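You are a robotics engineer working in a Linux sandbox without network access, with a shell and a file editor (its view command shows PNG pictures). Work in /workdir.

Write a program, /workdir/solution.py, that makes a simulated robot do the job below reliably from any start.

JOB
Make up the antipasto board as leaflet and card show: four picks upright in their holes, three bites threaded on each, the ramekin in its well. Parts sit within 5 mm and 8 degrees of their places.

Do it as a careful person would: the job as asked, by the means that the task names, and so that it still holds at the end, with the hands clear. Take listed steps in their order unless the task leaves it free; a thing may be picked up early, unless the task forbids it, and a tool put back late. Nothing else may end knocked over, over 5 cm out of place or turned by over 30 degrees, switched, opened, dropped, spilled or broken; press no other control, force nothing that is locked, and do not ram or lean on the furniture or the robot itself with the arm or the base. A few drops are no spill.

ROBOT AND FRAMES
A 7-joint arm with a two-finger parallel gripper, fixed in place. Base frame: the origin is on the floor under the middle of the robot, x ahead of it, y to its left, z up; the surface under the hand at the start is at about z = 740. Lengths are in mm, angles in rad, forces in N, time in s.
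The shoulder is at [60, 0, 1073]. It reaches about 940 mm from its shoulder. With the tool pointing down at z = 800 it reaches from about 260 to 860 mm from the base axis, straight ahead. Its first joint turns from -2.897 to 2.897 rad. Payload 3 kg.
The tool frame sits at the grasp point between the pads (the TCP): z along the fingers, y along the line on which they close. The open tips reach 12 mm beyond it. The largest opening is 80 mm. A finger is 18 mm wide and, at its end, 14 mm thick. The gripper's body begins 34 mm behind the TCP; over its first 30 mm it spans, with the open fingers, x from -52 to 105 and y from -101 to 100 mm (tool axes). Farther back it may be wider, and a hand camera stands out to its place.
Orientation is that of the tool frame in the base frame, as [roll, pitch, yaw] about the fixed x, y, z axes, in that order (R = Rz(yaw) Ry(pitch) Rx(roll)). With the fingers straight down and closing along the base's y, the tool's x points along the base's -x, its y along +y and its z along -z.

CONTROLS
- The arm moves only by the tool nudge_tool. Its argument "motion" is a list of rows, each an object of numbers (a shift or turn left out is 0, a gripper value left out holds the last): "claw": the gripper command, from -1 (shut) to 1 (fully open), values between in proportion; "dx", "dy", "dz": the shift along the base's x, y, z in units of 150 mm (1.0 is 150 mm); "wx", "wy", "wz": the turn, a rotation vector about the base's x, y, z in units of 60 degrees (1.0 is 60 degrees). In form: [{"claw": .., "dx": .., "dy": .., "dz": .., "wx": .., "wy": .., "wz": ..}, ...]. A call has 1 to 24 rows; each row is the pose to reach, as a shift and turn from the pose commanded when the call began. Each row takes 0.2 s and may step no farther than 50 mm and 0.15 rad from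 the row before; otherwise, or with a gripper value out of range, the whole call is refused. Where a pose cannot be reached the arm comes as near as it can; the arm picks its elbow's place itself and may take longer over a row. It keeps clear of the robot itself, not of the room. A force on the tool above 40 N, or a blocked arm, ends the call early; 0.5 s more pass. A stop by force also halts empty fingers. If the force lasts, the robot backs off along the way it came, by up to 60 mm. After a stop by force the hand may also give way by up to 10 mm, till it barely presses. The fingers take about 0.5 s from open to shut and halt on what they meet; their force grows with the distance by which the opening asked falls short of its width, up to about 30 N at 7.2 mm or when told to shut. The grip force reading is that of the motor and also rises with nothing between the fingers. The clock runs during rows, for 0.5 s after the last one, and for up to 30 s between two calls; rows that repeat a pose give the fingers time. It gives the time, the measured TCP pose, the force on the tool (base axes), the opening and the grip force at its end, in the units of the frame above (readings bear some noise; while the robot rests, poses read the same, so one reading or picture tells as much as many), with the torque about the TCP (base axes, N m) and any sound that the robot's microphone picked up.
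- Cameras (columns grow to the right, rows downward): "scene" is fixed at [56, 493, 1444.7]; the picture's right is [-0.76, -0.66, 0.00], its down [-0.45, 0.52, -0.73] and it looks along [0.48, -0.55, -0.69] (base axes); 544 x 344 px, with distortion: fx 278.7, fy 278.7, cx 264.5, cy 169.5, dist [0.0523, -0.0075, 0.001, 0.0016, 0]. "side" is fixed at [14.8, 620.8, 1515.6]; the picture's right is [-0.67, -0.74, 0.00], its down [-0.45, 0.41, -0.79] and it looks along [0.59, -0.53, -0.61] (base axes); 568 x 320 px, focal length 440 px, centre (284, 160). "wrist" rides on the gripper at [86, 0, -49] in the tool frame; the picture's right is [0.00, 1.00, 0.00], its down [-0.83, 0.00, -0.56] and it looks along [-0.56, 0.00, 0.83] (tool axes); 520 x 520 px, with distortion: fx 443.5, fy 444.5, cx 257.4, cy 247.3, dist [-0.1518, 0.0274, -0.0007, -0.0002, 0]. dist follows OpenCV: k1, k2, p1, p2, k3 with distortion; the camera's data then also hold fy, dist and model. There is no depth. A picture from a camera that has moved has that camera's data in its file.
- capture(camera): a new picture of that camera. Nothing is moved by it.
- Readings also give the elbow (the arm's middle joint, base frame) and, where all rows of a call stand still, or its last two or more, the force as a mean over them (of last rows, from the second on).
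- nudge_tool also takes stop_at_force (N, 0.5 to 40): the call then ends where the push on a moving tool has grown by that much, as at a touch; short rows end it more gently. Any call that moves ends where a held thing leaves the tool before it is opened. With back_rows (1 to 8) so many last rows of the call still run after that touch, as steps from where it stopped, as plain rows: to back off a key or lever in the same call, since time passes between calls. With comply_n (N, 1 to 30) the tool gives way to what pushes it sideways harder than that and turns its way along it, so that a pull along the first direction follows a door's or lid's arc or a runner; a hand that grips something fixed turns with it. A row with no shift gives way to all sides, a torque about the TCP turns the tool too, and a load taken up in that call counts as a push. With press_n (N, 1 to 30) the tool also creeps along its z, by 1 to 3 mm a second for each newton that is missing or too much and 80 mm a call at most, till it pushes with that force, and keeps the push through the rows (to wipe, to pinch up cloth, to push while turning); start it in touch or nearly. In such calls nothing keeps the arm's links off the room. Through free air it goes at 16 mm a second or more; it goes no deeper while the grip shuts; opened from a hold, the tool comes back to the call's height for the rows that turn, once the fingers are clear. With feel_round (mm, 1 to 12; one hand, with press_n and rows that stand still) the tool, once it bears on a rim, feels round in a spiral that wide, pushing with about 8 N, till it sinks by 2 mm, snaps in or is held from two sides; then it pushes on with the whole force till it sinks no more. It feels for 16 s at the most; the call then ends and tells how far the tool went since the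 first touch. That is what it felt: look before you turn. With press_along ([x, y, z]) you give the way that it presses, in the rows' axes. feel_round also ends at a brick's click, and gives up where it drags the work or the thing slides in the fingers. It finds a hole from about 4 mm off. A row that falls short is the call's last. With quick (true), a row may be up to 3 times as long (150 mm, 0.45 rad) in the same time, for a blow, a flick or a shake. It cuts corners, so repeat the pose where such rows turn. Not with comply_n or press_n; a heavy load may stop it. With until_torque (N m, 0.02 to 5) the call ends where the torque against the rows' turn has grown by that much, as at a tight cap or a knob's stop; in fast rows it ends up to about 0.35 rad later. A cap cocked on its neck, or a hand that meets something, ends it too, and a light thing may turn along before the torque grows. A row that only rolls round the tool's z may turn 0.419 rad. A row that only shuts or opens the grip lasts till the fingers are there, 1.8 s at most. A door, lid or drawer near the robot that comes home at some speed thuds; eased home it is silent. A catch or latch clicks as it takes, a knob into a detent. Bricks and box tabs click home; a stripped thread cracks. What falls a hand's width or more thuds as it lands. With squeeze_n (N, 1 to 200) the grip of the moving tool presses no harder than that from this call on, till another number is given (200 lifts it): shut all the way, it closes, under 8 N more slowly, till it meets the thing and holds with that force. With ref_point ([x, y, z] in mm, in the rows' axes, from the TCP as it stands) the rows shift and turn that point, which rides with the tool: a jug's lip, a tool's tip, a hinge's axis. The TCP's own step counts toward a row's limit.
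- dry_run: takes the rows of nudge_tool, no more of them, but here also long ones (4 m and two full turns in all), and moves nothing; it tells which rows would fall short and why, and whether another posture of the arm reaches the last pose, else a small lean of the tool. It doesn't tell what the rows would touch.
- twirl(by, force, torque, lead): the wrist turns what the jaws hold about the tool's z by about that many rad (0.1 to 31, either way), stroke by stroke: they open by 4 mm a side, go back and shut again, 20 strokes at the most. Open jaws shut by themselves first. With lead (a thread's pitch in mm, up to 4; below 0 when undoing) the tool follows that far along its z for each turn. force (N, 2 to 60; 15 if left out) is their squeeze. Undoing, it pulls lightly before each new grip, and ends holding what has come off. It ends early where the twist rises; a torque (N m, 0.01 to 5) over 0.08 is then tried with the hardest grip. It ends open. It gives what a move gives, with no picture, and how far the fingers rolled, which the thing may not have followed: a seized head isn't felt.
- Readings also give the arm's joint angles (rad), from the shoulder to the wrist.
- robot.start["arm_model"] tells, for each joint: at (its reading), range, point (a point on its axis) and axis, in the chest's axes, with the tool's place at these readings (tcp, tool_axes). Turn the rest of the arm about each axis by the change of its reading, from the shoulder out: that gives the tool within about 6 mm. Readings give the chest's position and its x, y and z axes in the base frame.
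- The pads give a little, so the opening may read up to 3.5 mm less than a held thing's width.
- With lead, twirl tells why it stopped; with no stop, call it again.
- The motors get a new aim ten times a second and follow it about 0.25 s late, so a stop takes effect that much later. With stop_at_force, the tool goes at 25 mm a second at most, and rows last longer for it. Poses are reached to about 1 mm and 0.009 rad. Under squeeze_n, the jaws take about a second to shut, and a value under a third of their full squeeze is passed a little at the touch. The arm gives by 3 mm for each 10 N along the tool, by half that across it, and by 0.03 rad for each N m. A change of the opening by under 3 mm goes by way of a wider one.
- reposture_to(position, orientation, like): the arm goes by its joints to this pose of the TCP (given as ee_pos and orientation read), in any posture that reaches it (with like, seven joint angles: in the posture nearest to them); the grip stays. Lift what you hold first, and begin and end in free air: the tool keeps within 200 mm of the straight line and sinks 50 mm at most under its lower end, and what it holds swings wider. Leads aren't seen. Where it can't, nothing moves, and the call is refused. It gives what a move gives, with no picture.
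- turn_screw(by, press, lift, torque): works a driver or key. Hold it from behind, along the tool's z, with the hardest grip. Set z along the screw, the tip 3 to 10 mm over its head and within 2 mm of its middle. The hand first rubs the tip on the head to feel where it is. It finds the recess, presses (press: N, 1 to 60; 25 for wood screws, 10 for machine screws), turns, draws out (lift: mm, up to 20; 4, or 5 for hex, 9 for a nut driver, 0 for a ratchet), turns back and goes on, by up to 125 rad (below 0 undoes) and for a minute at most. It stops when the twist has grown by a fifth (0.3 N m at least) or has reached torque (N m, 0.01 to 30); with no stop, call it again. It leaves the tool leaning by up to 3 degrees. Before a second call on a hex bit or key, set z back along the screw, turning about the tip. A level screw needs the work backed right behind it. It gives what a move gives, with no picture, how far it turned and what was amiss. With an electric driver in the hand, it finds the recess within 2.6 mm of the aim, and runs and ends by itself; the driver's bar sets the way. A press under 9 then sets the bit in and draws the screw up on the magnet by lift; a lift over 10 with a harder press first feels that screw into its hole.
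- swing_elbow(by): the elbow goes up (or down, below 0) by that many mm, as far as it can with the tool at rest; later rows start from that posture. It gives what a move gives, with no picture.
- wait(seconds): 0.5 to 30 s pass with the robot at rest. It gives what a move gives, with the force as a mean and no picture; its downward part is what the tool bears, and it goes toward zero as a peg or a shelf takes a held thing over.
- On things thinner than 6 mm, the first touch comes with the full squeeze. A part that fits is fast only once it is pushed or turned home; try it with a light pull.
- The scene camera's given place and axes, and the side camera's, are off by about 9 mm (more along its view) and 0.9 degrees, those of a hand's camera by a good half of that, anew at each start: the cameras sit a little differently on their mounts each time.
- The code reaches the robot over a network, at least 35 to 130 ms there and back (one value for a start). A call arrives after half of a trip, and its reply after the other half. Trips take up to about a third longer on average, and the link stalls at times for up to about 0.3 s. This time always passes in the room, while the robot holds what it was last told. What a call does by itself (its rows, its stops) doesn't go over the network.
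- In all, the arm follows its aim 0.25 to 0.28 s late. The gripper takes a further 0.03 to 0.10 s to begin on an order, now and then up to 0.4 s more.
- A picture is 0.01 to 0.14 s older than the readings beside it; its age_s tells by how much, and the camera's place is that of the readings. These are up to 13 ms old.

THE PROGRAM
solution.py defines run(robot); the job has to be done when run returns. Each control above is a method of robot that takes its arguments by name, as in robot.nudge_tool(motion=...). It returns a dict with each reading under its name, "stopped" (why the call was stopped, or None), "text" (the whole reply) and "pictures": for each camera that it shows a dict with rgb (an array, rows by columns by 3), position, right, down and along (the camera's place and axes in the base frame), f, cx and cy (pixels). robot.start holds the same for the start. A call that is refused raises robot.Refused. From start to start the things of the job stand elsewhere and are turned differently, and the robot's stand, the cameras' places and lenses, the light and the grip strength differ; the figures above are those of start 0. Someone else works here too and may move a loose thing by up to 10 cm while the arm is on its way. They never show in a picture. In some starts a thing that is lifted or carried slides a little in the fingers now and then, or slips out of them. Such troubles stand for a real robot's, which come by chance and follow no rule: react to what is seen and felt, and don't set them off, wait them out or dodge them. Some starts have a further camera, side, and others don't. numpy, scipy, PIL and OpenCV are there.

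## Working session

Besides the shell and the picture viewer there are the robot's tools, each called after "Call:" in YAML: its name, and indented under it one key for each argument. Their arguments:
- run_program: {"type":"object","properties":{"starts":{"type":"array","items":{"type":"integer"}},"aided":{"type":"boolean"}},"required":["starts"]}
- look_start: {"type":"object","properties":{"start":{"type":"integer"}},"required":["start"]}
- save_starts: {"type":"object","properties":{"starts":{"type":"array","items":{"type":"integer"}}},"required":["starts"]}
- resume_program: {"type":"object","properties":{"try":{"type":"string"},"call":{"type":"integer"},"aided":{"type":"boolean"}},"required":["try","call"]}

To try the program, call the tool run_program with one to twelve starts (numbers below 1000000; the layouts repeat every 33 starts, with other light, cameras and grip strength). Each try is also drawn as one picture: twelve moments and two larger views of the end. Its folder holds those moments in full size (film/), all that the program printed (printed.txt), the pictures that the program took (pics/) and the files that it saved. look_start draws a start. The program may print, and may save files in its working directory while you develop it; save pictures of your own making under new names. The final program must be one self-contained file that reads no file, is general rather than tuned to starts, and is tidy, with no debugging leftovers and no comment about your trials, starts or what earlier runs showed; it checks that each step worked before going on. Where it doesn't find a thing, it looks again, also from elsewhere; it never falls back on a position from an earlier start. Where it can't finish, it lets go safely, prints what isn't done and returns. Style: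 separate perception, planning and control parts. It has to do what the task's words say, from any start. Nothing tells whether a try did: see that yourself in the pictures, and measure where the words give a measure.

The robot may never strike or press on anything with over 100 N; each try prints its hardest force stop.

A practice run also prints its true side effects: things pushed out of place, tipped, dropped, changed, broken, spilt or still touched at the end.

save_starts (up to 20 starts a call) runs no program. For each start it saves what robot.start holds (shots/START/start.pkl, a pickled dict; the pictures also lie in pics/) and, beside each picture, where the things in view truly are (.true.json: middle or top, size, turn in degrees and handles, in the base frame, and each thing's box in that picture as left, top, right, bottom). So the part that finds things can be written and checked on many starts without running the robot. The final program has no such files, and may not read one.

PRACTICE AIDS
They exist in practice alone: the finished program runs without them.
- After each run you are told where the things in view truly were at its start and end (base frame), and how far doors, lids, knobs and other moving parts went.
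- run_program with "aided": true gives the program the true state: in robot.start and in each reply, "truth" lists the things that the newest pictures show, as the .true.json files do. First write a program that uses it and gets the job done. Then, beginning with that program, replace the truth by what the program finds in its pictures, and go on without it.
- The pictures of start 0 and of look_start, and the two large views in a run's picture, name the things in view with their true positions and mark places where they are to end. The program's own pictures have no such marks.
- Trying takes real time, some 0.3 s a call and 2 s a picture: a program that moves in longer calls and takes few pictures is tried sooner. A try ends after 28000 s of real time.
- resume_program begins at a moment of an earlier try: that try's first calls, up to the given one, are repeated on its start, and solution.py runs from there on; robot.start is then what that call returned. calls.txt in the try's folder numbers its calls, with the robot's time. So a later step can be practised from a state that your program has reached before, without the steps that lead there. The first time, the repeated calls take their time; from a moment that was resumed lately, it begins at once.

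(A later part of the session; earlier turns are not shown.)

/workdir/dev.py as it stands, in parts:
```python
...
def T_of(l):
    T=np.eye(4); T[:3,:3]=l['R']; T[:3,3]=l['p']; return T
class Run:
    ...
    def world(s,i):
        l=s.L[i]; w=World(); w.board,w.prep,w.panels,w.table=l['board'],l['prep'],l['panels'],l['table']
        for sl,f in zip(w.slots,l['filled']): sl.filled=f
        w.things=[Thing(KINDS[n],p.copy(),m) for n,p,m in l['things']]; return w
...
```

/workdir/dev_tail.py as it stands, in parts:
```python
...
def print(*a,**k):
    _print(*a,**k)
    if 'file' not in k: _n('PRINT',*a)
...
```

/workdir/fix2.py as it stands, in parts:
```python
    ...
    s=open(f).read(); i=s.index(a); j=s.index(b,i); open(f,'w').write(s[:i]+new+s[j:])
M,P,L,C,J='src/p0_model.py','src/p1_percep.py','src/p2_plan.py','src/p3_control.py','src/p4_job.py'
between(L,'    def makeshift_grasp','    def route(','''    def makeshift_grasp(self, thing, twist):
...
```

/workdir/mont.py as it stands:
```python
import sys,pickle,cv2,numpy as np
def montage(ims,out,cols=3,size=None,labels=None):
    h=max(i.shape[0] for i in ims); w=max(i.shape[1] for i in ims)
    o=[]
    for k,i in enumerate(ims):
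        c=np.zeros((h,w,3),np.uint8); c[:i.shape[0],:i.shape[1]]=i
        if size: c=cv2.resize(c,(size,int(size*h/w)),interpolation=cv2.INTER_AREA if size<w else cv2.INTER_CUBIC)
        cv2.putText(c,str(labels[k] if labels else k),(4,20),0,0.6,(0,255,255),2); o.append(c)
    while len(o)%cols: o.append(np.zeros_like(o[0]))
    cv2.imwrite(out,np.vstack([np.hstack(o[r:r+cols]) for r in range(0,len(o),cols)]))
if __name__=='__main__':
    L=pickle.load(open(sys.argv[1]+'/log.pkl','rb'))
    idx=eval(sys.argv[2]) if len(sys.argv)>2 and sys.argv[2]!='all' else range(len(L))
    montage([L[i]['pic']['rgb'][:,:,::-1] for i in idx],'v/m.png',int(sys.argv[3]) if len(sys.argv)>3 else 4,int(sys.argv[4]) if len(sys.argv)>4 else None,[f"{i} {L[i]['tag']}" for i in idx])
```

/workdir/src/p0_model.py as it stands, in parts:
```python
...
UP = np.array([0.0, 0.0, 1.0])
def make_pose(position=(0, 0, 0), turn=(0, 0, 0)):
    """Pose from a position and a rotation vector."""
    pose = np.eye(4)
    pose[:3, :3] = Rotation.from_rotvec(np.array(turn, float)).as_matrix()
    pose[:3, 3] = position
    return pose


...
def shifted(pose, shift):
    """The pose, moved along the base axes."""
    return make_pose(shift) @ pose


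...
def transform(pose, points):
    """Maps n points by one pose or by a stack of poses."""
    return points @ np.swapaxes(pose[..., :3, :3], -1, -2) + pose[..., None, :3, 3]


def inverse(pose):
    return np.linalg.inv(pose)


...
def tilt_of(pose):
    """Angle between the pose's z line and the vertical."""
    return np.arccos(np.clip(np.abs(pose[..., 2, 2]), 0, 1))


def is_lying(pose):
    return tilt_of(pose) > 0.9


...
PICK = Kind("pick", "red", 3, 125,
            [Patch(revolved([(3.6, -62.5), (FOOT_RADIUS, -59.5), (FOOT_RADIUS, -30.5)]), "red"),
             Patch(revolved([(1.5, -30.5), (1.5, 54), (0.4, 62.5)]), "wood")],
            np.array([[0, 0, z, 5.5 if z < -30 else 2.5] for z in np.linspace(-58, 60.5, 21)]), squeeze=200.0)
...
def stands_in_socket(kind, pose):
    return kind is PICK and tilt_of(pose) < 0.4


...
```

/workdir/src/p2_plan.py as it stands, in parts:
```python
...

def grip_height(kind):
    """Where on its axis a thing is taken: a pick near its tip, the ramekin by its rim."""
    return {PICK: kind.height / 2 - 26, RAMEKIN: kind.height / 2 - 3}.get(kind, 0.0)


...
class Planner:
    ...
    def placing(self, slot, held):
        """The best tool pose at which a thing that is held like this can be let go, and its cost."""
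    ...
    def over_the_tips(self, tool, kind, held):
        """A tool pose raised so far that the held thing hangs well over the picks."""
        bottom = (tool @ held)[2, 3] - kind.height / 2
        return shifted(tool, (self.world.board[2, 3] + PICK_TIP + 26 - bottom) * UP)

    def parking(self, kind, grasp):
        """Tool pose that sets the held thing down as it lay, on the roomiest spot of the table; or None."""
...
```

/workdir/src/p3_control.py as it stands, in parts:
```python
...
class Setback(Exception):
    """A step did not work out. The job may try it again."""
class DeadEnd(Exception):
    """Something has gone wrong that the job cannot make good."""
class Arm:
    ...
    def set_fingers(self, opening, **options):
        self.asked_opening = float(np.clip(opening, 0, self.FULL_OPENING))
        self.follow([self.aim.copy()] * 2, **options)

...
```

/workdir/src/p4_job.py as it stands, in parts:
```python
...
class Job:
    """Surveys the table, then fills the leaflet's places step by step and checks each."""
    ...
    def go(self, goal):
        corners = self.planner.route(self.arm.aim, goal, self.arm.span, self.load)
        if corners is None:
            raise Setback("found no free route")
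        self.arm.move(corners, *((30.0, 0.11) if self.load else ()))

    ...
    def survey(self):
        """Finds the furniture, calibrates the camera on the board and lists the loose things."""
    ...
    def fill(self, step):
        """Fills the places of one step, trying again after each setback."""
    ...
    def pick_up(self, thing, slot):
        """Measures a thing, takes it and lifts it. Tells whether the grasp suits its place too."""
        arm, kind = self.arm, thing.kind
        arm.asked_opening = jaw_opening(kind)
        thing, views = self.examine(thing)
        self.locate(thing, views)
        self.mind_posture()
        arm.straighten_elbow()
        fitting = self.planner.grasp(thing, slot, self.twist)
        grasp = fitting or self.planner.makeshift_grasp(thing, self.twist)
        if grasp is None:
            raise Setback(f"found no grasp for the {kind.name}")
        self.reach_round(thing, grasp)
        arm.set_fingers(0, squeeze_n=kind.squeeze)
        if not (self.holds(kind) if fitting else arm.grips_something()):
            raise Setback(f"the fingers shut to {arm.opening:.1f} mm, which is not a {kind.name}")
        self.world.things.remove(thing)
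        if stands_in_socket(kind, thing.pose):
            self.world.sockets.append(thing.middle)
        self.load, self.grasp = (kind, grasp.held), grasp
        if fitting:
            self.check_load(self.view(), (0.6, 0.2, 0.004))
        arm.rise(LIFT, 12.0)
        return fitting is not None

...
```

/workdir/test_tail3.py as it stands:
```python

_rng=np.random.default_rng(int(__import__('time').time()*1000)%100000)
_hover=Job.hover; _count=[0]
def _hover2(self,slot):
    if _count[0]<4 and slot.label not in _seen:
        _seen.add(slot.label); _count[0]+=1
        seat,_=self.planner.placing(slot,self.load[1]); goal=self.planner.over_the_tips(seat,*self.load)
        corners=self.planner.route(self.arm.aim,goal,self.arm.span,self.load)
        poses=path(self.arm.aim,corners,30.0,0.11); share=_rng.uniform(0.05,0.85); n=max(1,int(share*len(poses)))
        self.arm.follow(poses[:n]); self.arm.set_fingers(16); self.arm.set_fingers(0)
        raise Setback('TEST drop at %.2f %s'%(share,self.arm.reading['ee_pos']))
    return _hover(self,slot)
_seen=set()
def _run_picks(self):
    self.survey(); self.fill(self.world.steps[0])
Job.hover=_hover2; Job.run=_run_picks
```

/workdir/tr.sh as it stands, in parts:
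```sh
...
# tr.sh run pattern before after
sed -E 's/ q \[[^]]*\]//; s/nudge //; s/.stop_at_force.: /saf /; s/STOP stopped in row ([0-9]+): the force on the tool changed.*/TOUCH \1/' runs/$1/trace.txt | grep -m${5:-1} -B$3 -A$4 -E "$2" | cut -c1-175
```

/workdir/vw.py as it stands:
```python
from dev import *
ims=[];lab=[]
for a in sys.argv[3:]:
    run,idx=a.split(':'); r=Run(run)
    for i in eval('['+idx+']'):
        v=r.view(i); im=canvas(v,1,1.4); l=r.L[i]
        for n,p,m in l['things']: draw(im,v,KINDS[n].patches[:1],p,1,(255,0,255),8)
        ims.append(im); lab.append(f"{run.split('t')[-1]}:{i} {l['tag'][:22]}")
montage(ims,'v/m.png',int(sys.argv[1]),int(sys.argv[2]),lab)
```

View /workdir/v/m96.png

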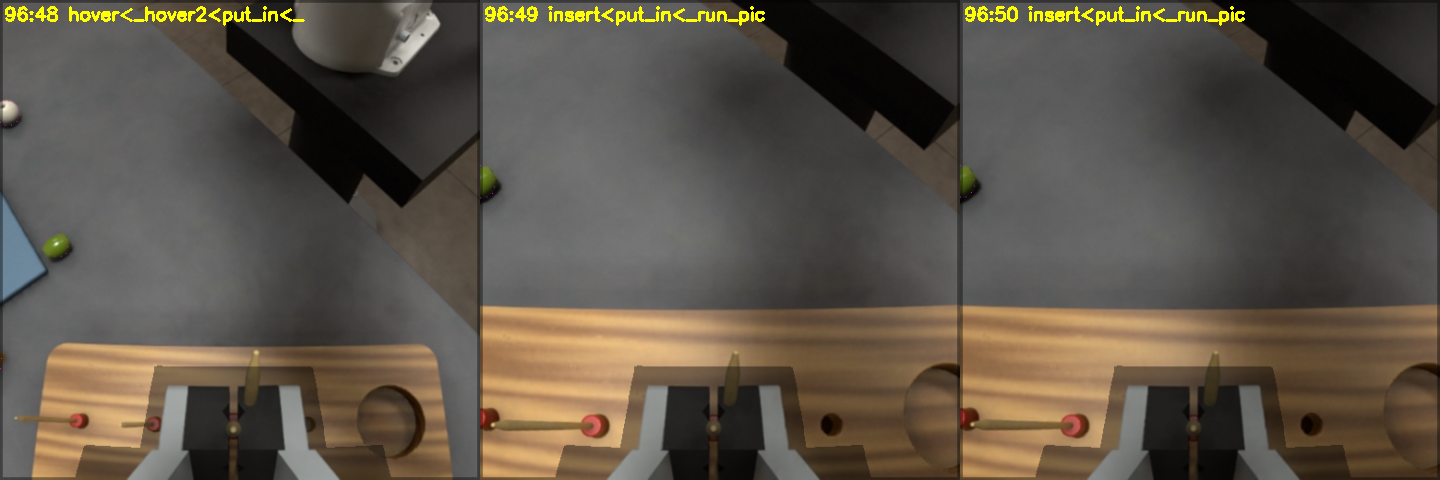

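```bash
cd /workdir && python3 vw.py 3 480 028_start96:39,40,41,46,47,73; python3 - <<'E'
from dev import *
r=Run('028_start96')
for i in (39,40,41,47,48):
    T=T_of(r.L[i])
    print(i,[ (np.round(transform(inverse(T),np.array([t['centre']]))[0],1).tolist(),t['tilt']) for t in r.L[i]['truth'] if 'pick' in t['name']], 'tool tilt %.0f'%np.degrees(tilt_of(T)))
E
```

```text
39 [([-167.1, 136.9, -13.4], 0), ([-36.3, 0.3, 58.7], 90), ([-121.8, 172.6, -13.3], 0), ([-67.9, -96.6, 35.9], 67)] tool tilt 0
40 [([154.6, 134.4, 73.8], 0), ([-36.6, 8.6, 6.6], 90), ([200.9, 100.1, 73.8], 0), ([-44.9, -22.7, 121.6], 67)] tool tilt 0
41 [([-170.3, 200.4, 45.2], 0), ([-36.9, 8.9, 6.7], 79), ([-137.0, 246.9, 52.0], 0), ([-24.7, 1.8, 123.5], 67)] tool tilt 11
47 [([-284.0, 51.1, 11.8], 0), ([-36.6, 1.0, 5.8], 95), ([-288.4, 106.7, 26.2], 0), ([-30.6, 0.1, 21.5], 67)] tool tilt 15
48 [([-161.9, -59.6, 96.0], 0), ([-37.4, 1.3, 6.2], 30), ([-161.9, -117.2, 95.5], 0), ([-31.8, -0.5, 22.0], 0)] tool tilt 60
```

View /workdir/v/m.png

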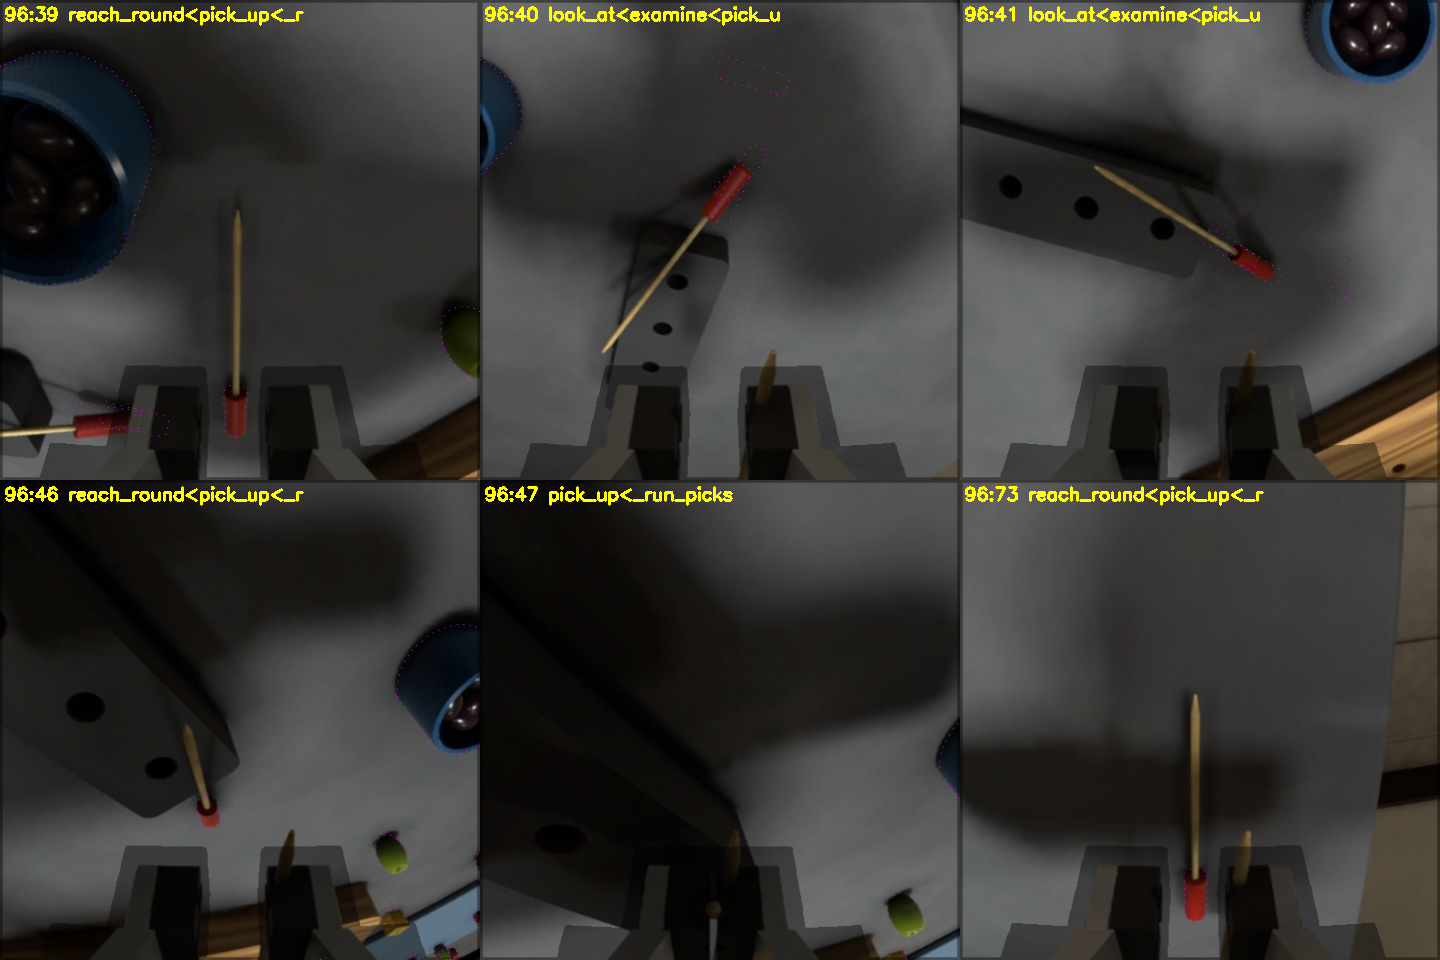

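```bash
cd /workdir && sed -n 128,134p runs/028_start96/calls.txt | cut -c1-120; cat > solution.py <<'E'
def run(robot):
    def ask(o,n=2,**k):
        r=robot.nudge_tool(motion=[dict(claw=2*o/80-1)]*n,**k)
        print(o,k,'->',r['opening'],r['gripper_force'],r['time_s'])
    for o in (1.5,1.0,0.6,0.3,0.1):
        ask(o); ask(o,4); ask(16)
    for sq in (15,10,6):
        ask(0,squeeze_n=sq); ask(0,4); ask(16,squeeze_n=200)
    for i in range(3):
        ask(6); ask(0,squeeze_n=200); ask(0,4); ask(16)
    for i in range(3):
        ask(0,squeeze_n=200); ask(0,4); ask(16)
E
```

```text
128 261.9 s capture
129 263.0 s nudge_tool
130 266.1 s nudge_tool
131 267.1 s nudge_tool
132 268.4 s nudge_tool
133 271.8 s nudge_tool
134 276.1 s nudge_tool
```

Call:
resume_program:
  try: "028_start96"
  call: 130

```text
start 96: the program ran to its end; ended at 311 s after 45 calls; force stops 1, the hardest at 46 N; side effects: none; picture: runs/029_start96/film.png
truly, at the start (base frame, mm): antipasto board middle [467.0, 277.0, 756.0], turned 141.0 degrees; cocktail pick middle [617.0, 604.0, 812.0], turned -91.0 degrees; cocktail pick middle [616.0, 564.0, 812.0], turned -91.0 degrees; cocktail pick middle [615.0, 524.0, 812.0], turned -91.0 degrees; cocktail pick middle [614.0, 484.0, 812.0], turned -91.0 degrees; olive ramekin middle [735.0, 418.0, 757.0], turned 19.0 degrees; mozzarella ball middle [746.0, -253.0, 752.0], turned 89.0 degrees; cherry tomato middle [731.0, 128.0, 752.0], turned -107.0 degrees; green olive middle [627.0, -137.0, 762.0], turned 118.0 degrees; salami chunk middle [625.0, -291.0, 748.0], turned -21.0 degrees; cheese cube middle [760.0, -32.0, 750.0], turned 46.0 degrees; green olive middle [581.0, -138.0, 762.0], turned 102.0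 degrees; mozzarella ball middle [478.0, -150.0, 752.0], turned 176.0 degrees; cherry tomato middle [757.0, 60.0, 752.0], turned 115.0 degrees; green olive middle [508.0, 43.0, 750.0], turned -89.0 degrees; salami chunk middle [708.0, -66.0, 758.0], turned 46.0 degrees
truly, at the end (base frame, mm): antipasto board middle [467.0, 277.0, 756.0], turned 141.0 degrees; cocktail pick middle [519.0, 234.0, 816.0], turned 15.0 degrees; cocktail pick middle [581.0, 366.0, 802.0], turned -142.0 degrees; cocktail pick middle [607.0, 517.0, 812.0], turned -92.0 degrees; cocktail pick middle [627.0, 455.0, 764.0], turned -65.0 degrees; olive ramekin middle [735.0, 418.0, 757.0], turned 19.0 degrees; mozzarella ball middle [746.0, -253.0, 752.0], turned 89.0 degrees; cherry tomato middle [731.0, 128.0, 752.0], turned -107.0 degrees; green olive middle [627.0, -137.0, 762.0], turned 118.0 degrees; salami chunk middle [625.0, -291.0, 748.0], turned -21.0 degrees; cheese cube middle [760.0, -32.0, 750.0], turned 46.0 degrees; green olive middle [581.0, -138.0, 762.0], turned 102.0 degrees; mozzarella ball middle [478.0, -150.0, 752.0], turned 176.0 degrees; cherry tomato middle [757.0, 60.0, 752.0], turned 115.0 degrees; green olive middle [508.0, 43.0, 750.0], turned -89.0 degrees; salami chunk middle [708.0, -66.0, 758.0], turned 46.0 degrees
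1.5 {} -> 0.0 30.0 253.6
1.5 {} -> 0.0 30.5 255.0
16 {} -> 16.0 0.0 256.2
1.0 {} -> 0.1 30.0 257.5
1.0 {} -> 0.1 30.3 259.0
16 {} -> 16.1 0.1 260.0
0.6 {} -> 0.0 30.3 261.3
0.6 {} -> 0.0 30.2 262.7
16 {} -> 16.0 0.1 264.0
0.3 {} -> 0.2 30.1 265.2
0.3 {} -> 0.2 30.4 266.6
16 {} -> 16.1 0.1 267.9
0.1 {} -> 0.0 30.5 269.1
0.1 {} -> 0.0 30.2 270.6
16 {} -> 15.9 0.0 271.6
0 {'squeeze_n': 15} -> 0.0 0.0 273.1
0 {} -> 0.0 0.1 274.5
16 {'squeeze_n': 200} -> 15.9 0.1 275.7
0 {'squeeze_n': 10} -> 0.0 25.4 277.2
0 {} -> 0.0 25.6 278.6
16 {'squeeze_n': 200} -> 16.3 0.1 279.9
0 {'squeeze_n': 6} -> 0.0 26.5 281.5
0 {} -> 0.0 26.6 283.0
16 {'squeeze_n': 200} -> 16.0 0.2 284.2
6 {} -> 6.1 0.0 285.4
0 {'squeeze_n': 200} -> 0.1 30.3 286.7
0 {} -> 0.1 30.1 288.1
16 {} -> 16.2 0.1 289.4
6 {} -> 6.0 0.1 290.6
0 {'squeeze_n': 200} -> 0.1 30.6 291.7
0 {} -> 0.1 30.1 293.1
16 {} -> 16.4 0.1 294.4
6 {} -> 5.9 0.0 295.6
0 {'squeeze_n': 200} -> 0.0 30.3 296.8
0 {} -> 0.0 30.0 298.3
16 {} -> 16.0 0.1 299.5
0 {'squeeze_n': 200} -> 0.0 30.5 300.8
0 {} -> 0.0 30.4 302.2
16 {} -> 15.9 0.1 303.5
0 {'squeeze_n': 200} -> 0.0 30.4 304.7
0 {} -> 0.0 30.7 306.2
16 {} -> 16.2 0.0 307.4
0 {'squeeze_n': 200} -> 0.0 30.2 308.6
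0 {} -> 0.0 30.8 310.1
16 {} -> 16.0 0.0 311.4
```

```bash
cd /workdir && cat > test_tail4.py <<'E'

_reach=Job.reach_round
def _reach2(self,thing,grasp):
    _reach(self,thing,grasp)
    if thing.kind is PICK and is_lying(thing.pose):
        robot=self.arm.robot
        print('tool tilt %.0f'%np.degrees(tilt_of(self.arm.pose)),self.arm.reading['ee_pos'])
        def ask(o,n=2,**k):
            r=robot.nudge_tool(motion=[dict(claw=2*o/80-1)]*n,**k); return '%s%s>%.1f/%.0f'%(o,list(k.values()) or '',r['opening'],r['gripper_force'])
        for o in (2.6,2.1,1.9): print(ask(o),ask(o,4)); ask(16)
        for sq in (15,10,7,5):
            for i in range(2): print(ask(0,squeeze_n=sq),ask(0,4)); ask(16)
        for i in range(3): ask(6); print('two-stage',ask(0,squeeze_n=200),ask(0,4)); ask(16)
        for i in range(3): print(ask(0,squeeze_n=200),ask(0,4)); ask(16)
        raise DeadEnd('done')
_rng=np.random.default_rng(1)
def _hover2(self,slot):
    seat,_=self.planner.placing(slot,self.load[1]); goal=self.planner.over_the_tips(seat,*self.load)
    spot=self.planner.parking(PICK,self.grasp)
    self.go(shifted(spot,60*UP)); self.go(shifted(spot,60*UP)@make_pose(turn=(0.3,0,0))); self.arm.set_fingers(16); self.arm.set_fingers(0)
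    raise Setback('TEST drop')
def _run_picks(self):
    self.survey(); self.fill(self.world.steps[0])
def _turn(self,thing): return thing.failures, tilt_of(thing.pose)<0.9, not thing.missed
Job.hover=_hover2; Job.run=_run_picks; Job.reach_round=_reach2; Job.turn_of=_turn
E
cat src/p*.py test_tail4.py dev_tail.py > solution.py
```

```text
(no output)
```

Call:
run_program:
  starts: [96,97]
  aided: true

```text
start 96: the program ran to its end; ended at 206 s after 110 calls; force stops 0; side effects: none; picture: runs/030_start96/film.png
truly, at the start (base frame, mm): antipasto board middle [467.0, 277.0, 756.0], turned 141.0 degrees; cocktail pick middle [617.0, 604.0, 812.0], turned -91.0 degrees; cocktail pick middle [616.0, 564.0, 812.0], turned -91.0 degrees; cocktail pick middle [615.0, 524.0, 812.0], turned -91.0 degrees; cocktail pick middle [614.0, 484.0, 812.0], turned -91.0 degrees; olive ramekin middle [735.0, 418.0, 757.0], turned 19.0 degrees; mozzarella ball middle [746.0, -253.0, 752.0], turned 89.0 degrees; cherry tomato middle [731.0, 128.0, 752.0], turned -107.0 degrees; green olive middle [627.0, -137.0, 762.0], turned 118.0 degrees; salami chunk middle [625.0, -291.0, 748.0], turned -21.0 degrees; cheese cube middle [760.0, -32.0, 750.0], turned 46.0 degrees; green olive middle [581.0, -138.0, 762.0], turned 102.0 degrees; mozzarella ball middle [478.0, -150.0, 752.0], turned 176.0 degrees; cherry tomato middle [757.0, 60.0, 752.0], turned 115.0 degrees; green olive middle [508.0, 43.0, 750.0], turned -89.0 degrees; salami chunk middle [708.0, -66.0, 758.0], turned 46.0 degrees
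truly, at the end (base frame, mm): antipasto board middle [467.0, 277.0, 756.0], turned 141.0 degrees; cocktail pick middle [617.0, 604.0, 812.0], turned -91.0 degrees; cocktail pick middle [616.0, 564.0, 812.0], turned -91.0 degrees; cocktail pick middle [615.0, 524.0, 812.0], turned -91.0 degrees; cocktail pick middle [312.0, 410.0, 745.0], turned 157.0 degrees; olive ramekin middle [735.0, 418.0, 757.0], turned 19.0 degrees; mozzarella ball middle [746.0, -253.0, 752.0], turned 89.0 degrees; cherry tomato middle [731.0, 128.0, 752.0], turned -107.0 degrees; green olive middle [627.0, -137.0, 762.0], turned 118.0 degrees; salami chunk middle [625.0, -291.0, 748.0], turned -21.0 degrees; cheese cube middle [760.0, -32.0, 750.0], turned 46.0 degrees; green olive middle [581.0, -138.0, 762.0], turned 102.0 degrees; mozzarella ball middle [478.0, -150.0, 752.0], turned 176.0 degrees; cherry tomato middle [757.0, 60.0, 752.0], turned 115.0 degrees; green olive middle [508.0, 43.0, 750.0], turned -89.0 degrees; salami chunk middle [708.0, -66.0, 758.0], turned 46.0 degrees
pick 1: TEST drop
tool tilt 0 [318.1, 426.0, 752.5]
2.6>2.5/2 2.6>2.5/3
2.1>2.3/5 2.1>2.3/5
1.9>2.2/6 1.9>2.2/6
0[15]>1.7/17 0>1.7/18
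0[15]>2.1/17 0>2.1/17
0[10]>2.1/12 0>2.1/12
0[10]>2.1/16 0>2.1/16
0[7]>2.1/8 0>2.1/8
0[7]>1.9/10 0>1.9/10
0[5]>2.0/7 0>2.0/7
0[5]>2.4/6 0>2.4/6
two-stage 0[200]>1.2/39 0>1.2/39
two-stage 0[200]>1.5/39 0>1.5/39
two-stage 0[200]>1.5/39 0>1.5/39
0[200]>1.5/39 0>1.5/38
0[200]>1.5/39 0>1.5/39
0[200]>1.4/39 0>1.4/39
Giving up: done
Not done: pick 1, pick 2, pick 3, pick 4, mozzarella on pick 1, salami on pick 2, mozzarella on pick 3, salami on pick 4, tomato on pick 1, cheese on pick 2, tomato on pick 3, cheese on pick 4, olive on pick 1, olive on pick 2, olive on pick 3, olive on pick 4, ramekin in its well

start 97: the program ran to its end; ended at 208 s after 110 calls; force stops 1, the hardest at 40 N; side effects: none; picture: runs/030_start97/film.png
truly, at the start (base frame, mm): antipasto board middle [480.0, 203.0, 756.0], turned 5.0 degrees; cocktail pick middle [608.0, 539.0, 812.0], turned -98.0 degrees; cocktail pick middle [603.0, 499.0, 812.0], turned -98.0 degrees; cocktail pick middle [597.0, 460.0, 812.0], turned -98.0 degrees; cocktail pick middle [592.0, 420.0, 812.0], turned -98.0 degrees; olive ramekin middle [480.0, 440.0, 757.0], turned -19.0 degrees; mozzarella ball middle [683.0, -237.0, 762.0], turned 136.0 degrees; cherry tomato middle [509.0, 12.0, 752.0], turned 99.0 degrees; green olive middle [766.0, -190.0, 752.0], turned -153.0 degrees; salami chunk middle [722.0, 20.0, 748.0], turned 122.0 degrees; cheese cube middle [633.0, 61.0, 750.0], turned 111.0 degrees; green olive middle [543.0, -346.0, 752.0], turned -82.0 degrees; mozzarella ball middle [441.0, -14.0, 752.0], turned 4.0 degrees; cherry tomato middle [452.0, -129.0, 752.0], turned -77.0 degrees; green olive middle [662.0, 7.0, 752.0], turned -24.0 degrees; salami chunk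 middle [710.0, -376.0, 748.0], turned 144.0 degrees
truly, at the end (base frame, mm): antipasto board middle [480.0, 203.0, 756.0], turned 5.0 degrees; cocktail pick middle [608.0, 539.0, 812.0], turned -98.0 degrees; cocktail pick middle [603.0, 499.0, 812.0], turned -98.0 degrees; cocktail pick middle [411.0, 321.0, 745.0], turned -129.0 degrees; cocktail pick middle [592.0, 420.0, 812.0], turned -98.0 degrees; olive ramekin middle [480.0, 440.0, 757.0], turned -19.0 degrees; mozzarella ball middle [683.0, -237.0, 762.0], turned 136.0 degrees; cherry tomato middle [509.0, 12.0, 752.0], turned 99.0 degrees; green olive middle [766.0, -190.0, 752.0], turned -153.0 degrees; salami chunk middle [722.0, 20.0, 748.0], turned 122.0 degrees; cheese cube middle [633.0, 61.0, 750.0], turned 111.0 degrees; green olive middle [543.0, -346.0, 752.0], turned -82.0 degrees; mozzarella ball middle [441.0, -14.0, 752.0], turned 4.0 degrees; cherry tomato middle [452.0, -129.0, 752.0], turned -77.0 degrees; green olive middle [662.0, 7.0, 752.0], turned -24.0 degrees; salami chunk middle [710.0, -376.0, 748.0], turned 144.0 degrees
pick 1: TEST drop
tool tilt 20 [400.6, 319.7, 755.6]
2.6>2.5/2 2.6>2.5/2
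2.1>2.6/4 2.1>2.6/4
1.9>2.4/2 1.9>2.4/3
0[15]>2.2/12 0>2.2/12
0[15]>1.8/15 0>1.8/16
0[10]>2.0/12 0>2.0/12
0[10]>1.9/12 0>1.9/12
0[7]>2.1/9 0>2.1/9
0[7]>2.1/9 0>2.1/9
0[5]>2.5/5 0>2.5/6
0[5]>2.2/6 0>2.2/6
two-stage 0[200]>1.7/35 0>1.7/35
two-stage 0[200]>1.6/35 0>1.6/35
two-stage 0[200]>1.6/35 0>1.6/35
0[200]>1.4/35 0>1.4/35
0[200]>1.6/35 0>1.6/35
0[200]>0.0/27 0>0.0/28
Giving up: done
Not done: pick 1, pick 2, pick 3, pick 4, mozzarella on pick 1, salami on pick 2, mozzarella on pick 3, salami on pick 4, tomato on pick 1, cheese on pick 2, tomato on pick 3, cheese on pick 4, olive on pick 1, olive on pick 2, olive on pick 3, olive on pick 4, ramekin in its well
```

```bash
cd /workdir && grep -n -B7 -A2 "passed its limit" runs/030_start97/trace.txt | sed -E 's/ q \[[^]]*\]//; s/nudge //' | cut -c1-260
```

```text
125-101 t193 4  _reach2<pick_up<_run_picks [400.7, 320.1, 755.2] op 1.4 F [-0.4, 0.4, 0.3]  
126-PRINT 0[200]>1.4/35 0>1.4/35
127-102 t194 2  _reach2<pick_up<_run_picks [400.7, 320.1, 755.2] op 15.7 F [0.7, -0.6, 0.6]  
128-103 t196 2 {'squeeze_n': 200} _reach2<pick_up<_run_picks [400.7, 320.1, 755.2] op 1.6 F [0.1, 1.2, 0.1]  
129-104 t197 4  _reach2<pick_up<_run_picks [400.7, 320.1, 755.2] op 1.6 F [1.1, -0.3, 0.7]  
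130-PRINT 0[200]>1.6/35 0>1.6/35
131-105 t198 2  _reach2<pick_up<_run_picks [400.7, 320.1, 755.2] op 16.4 F [-0.2, 0.4, -0.2]  
132:106 t199 2 {'squeeze_n': 200} _reach2<pick_up<_run_picks [401.7, 319.4, 760.0] op 0.0 F [-1.0, -0.4, -0.2] STOP stopped in row 2: the force on the tool passed its limit at 40 N (the  
133-107 t201 4  _reach2<pick_up<_run_picks [401.8, 319.7, 759.7] op 0.0 F [0.1, -1.7, 2.5]  
134-PRINT 0[200]>0.0/27 0>0.0/28
```

```bash
cd /workdir && grep -n "squeeze" src/*.py && python3 - <<'E'
def sub(f,a,b):
    s=open(f).read(); assert s.count(a)==1,(f,a,s.count(a)); open(f,'w').write(s.replace(a,b))
sub('src/p4_job.py','squeeze_n=kind.squeeze','squeeze_n=squeeze_for(thing)')
sub('src/p2_plan.py','''def grip_height(kind):''','''def squeeze_for(thing):
    """A fallen pick is taken across the ends of the pads, where the full squeeze could force its stem out."""
    return 16.0 if thing.kind is PICK and not stands_in_socket(PICK, thing.pose) else thing.kind.squeeze


def grip_height(kind):''')
E
cat src/p*.py test_tail3.py dev_tail.py > solution.py; python3 -m py_compile solution.py
sed -E 's/ q \[[^]]*\]//; s/nudge //; s/.stop_at_force.: /saf /; s/STOP stopped in row ([0-9]+): the force on the tool changed.*/TOUCH \1/; s/<_run_picks//' runs/028_start91/trace.txt > v/t91.txt; grep -B14 -A3 "cannot reach the place" v/t91.txt | cut -c1-170; grep -B12 -A3 "next part: the arm was" v/t91.txt | cut -c1-170
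```

```text
src/p0_model.py:115:    squeeze: float = 15.0
src/p0_model.py:136:            np.array([[0, 0, z, 5.5 if z < -30 else 2.5] for z in np.linspace(-58, 60.5, 21)]), squeeze=200.0)
src/p0_model.py:138:               np.array([[*point, 9.5] for point in revolved([(17.5, -9), (17.5, 10)])[::3]]), squeeze=200.0)
src/p4_job.py:238:        arm.set_fingers(0, squeeze_n=kind.squeeze)
240 pic 70 look_at<add_view<locate<pick_up 
    measure pick [419.9 492.8 745.6] tilt 90 share 0.90/500
241 t475 swing 0 {'by': 150} pick_up [382.5, 519.6, 888.3] op 15.5 F [-0.1, 0.4, -0.2]  
242 t480 24  go<reach_round<pick_up [406.2, 522.0, 850.9] op 15.5 F [-1.4, 0.7, 0.0]  
243 t486 24  go<reach_round<pick_up [437.5, 524.3, 805.7] op 15.5 F [0.6, 0.0, 0.3]  
244 t488 6  go<reach_round<pick_up [438.4, 522.8, 802.4] op 15.5 F [0.5, -0.2, -0.3]  
245 pic 71 reach_round<pick_up 
    fit reach_round d [0.4 0.3 0. ] [420.3 493.2 745.6] tilt 90 share 0.90/151
246 t489 2  reach_round<pick_up [438.6, 524.3, 789.2] op 15.5 F [0.2, -0.6, -0.3]  
247 t492 12 {saf 4.0} reach_round<pick_up [439.3, 524.6, 752.4] op 15.5 F [-0.2, -0.1, 0.8]  
248 t493 2 {'squeeze_n': 200.0} pick_up [439.3, 524.6, 752.4] op 1.7 F [-0.7, -0.6, -0.3]  
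249 pic 72 pick_up TRUE held [-37.1  -0.3   7.2] tilt 90
    measure_held pick was [-37.    0.    6.6] now [-37.2   0.    6.6] turn [-0.  0. -0.] share 0.34/15
250 t495 7  pick_up [439.3, 524.7, 797.9] op 1.7 F [-0.1, -0.2, 0.1]  
PRINT pick 3: cannot reach the place with the pick held like this
251 t496 2  free_hand [439.3, 524.6, 797.9] op 1.7 F [-0.5, 0.9, 0.0]  
252 t501 24  go<set_down<free_hand [437.2, 270.6, 783.1] op 1.7 F [0.0, -1.2, 0.7]  
253 t502 2  go<set_down<free_hand [437.2, 270.6, 783.0] op 1.7 F [0.6, 0.0, 0.7]  
144 pic 45 look_at<add_view<locate<pick_up 
    measure pick [442.5 142.4 745.6] tilt 90 share 0.85/500
145 t277 24  go<reach_round<pick_up [448.5, 144.1, 808.4] op 16.0 F [0.3, -0.6, -0.5]  
146 pic 46 reach_round<pick_up 
    fit reach_round d [-0.5  0.4  0. ] [442.1 142.8 745.6] tilt 90 share 0.92/201
147 t278 2  reach_round<pick_up [447.3, 144.3, 793.4] op 16.0 F [0.3, -0.4, -0.5]  
148 t281 12 {saf 4.0} reach_round<pick_up [448.1, 145.3, 756.8] op 16.0 F [1.1, -0.3, -0.1]  
149 t282 2 {'squeeze_n': 200.0} pick_up [448.0, 145.3, 756.8] op 1.5 F [-0.7, -0.3, -0.3]  
150 t283 2  pick_up [448.0, 145.3, 756.8] op 1.5 F [0.9, 0.2, 0.2]  
151 t285 7  pick_up [448.0, 143.8, 800.1] op 1.5 F [0.5, -0.7, -0.2]  
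152 t286 2  free_hand [448.0, 143.8, 800.0] op 1.5 F [0.7, 0.5, 0.4]  
153 t289 12  go<set_down<free_hand [418.6, 343.3, 786.1] op 0.2 F [-0.9, 0.2, -0.2] STOP stopped in row 12: the held thing left the tool; the commanded pose is 
PRINT next part: the arm was stopped on its way (stopped in row 12: the held thing left the tool; the commanded pose is now the measured one)
154 t290 2  free_hand [418.5, 343.3, 786.0] op 0.2 F [0.7, 0.3, -0.2]  
155 t293 12  rise_clear<free_hand [418.2, 344.3, 919.3] op 0.2 F [0.4, 0.4, -0.3]  
156 t296 10  go<look_at<examine<pick_up [438.8, 145.5, 893.7] op 16.1 F [0.3, 0.0, 0.2]  
```

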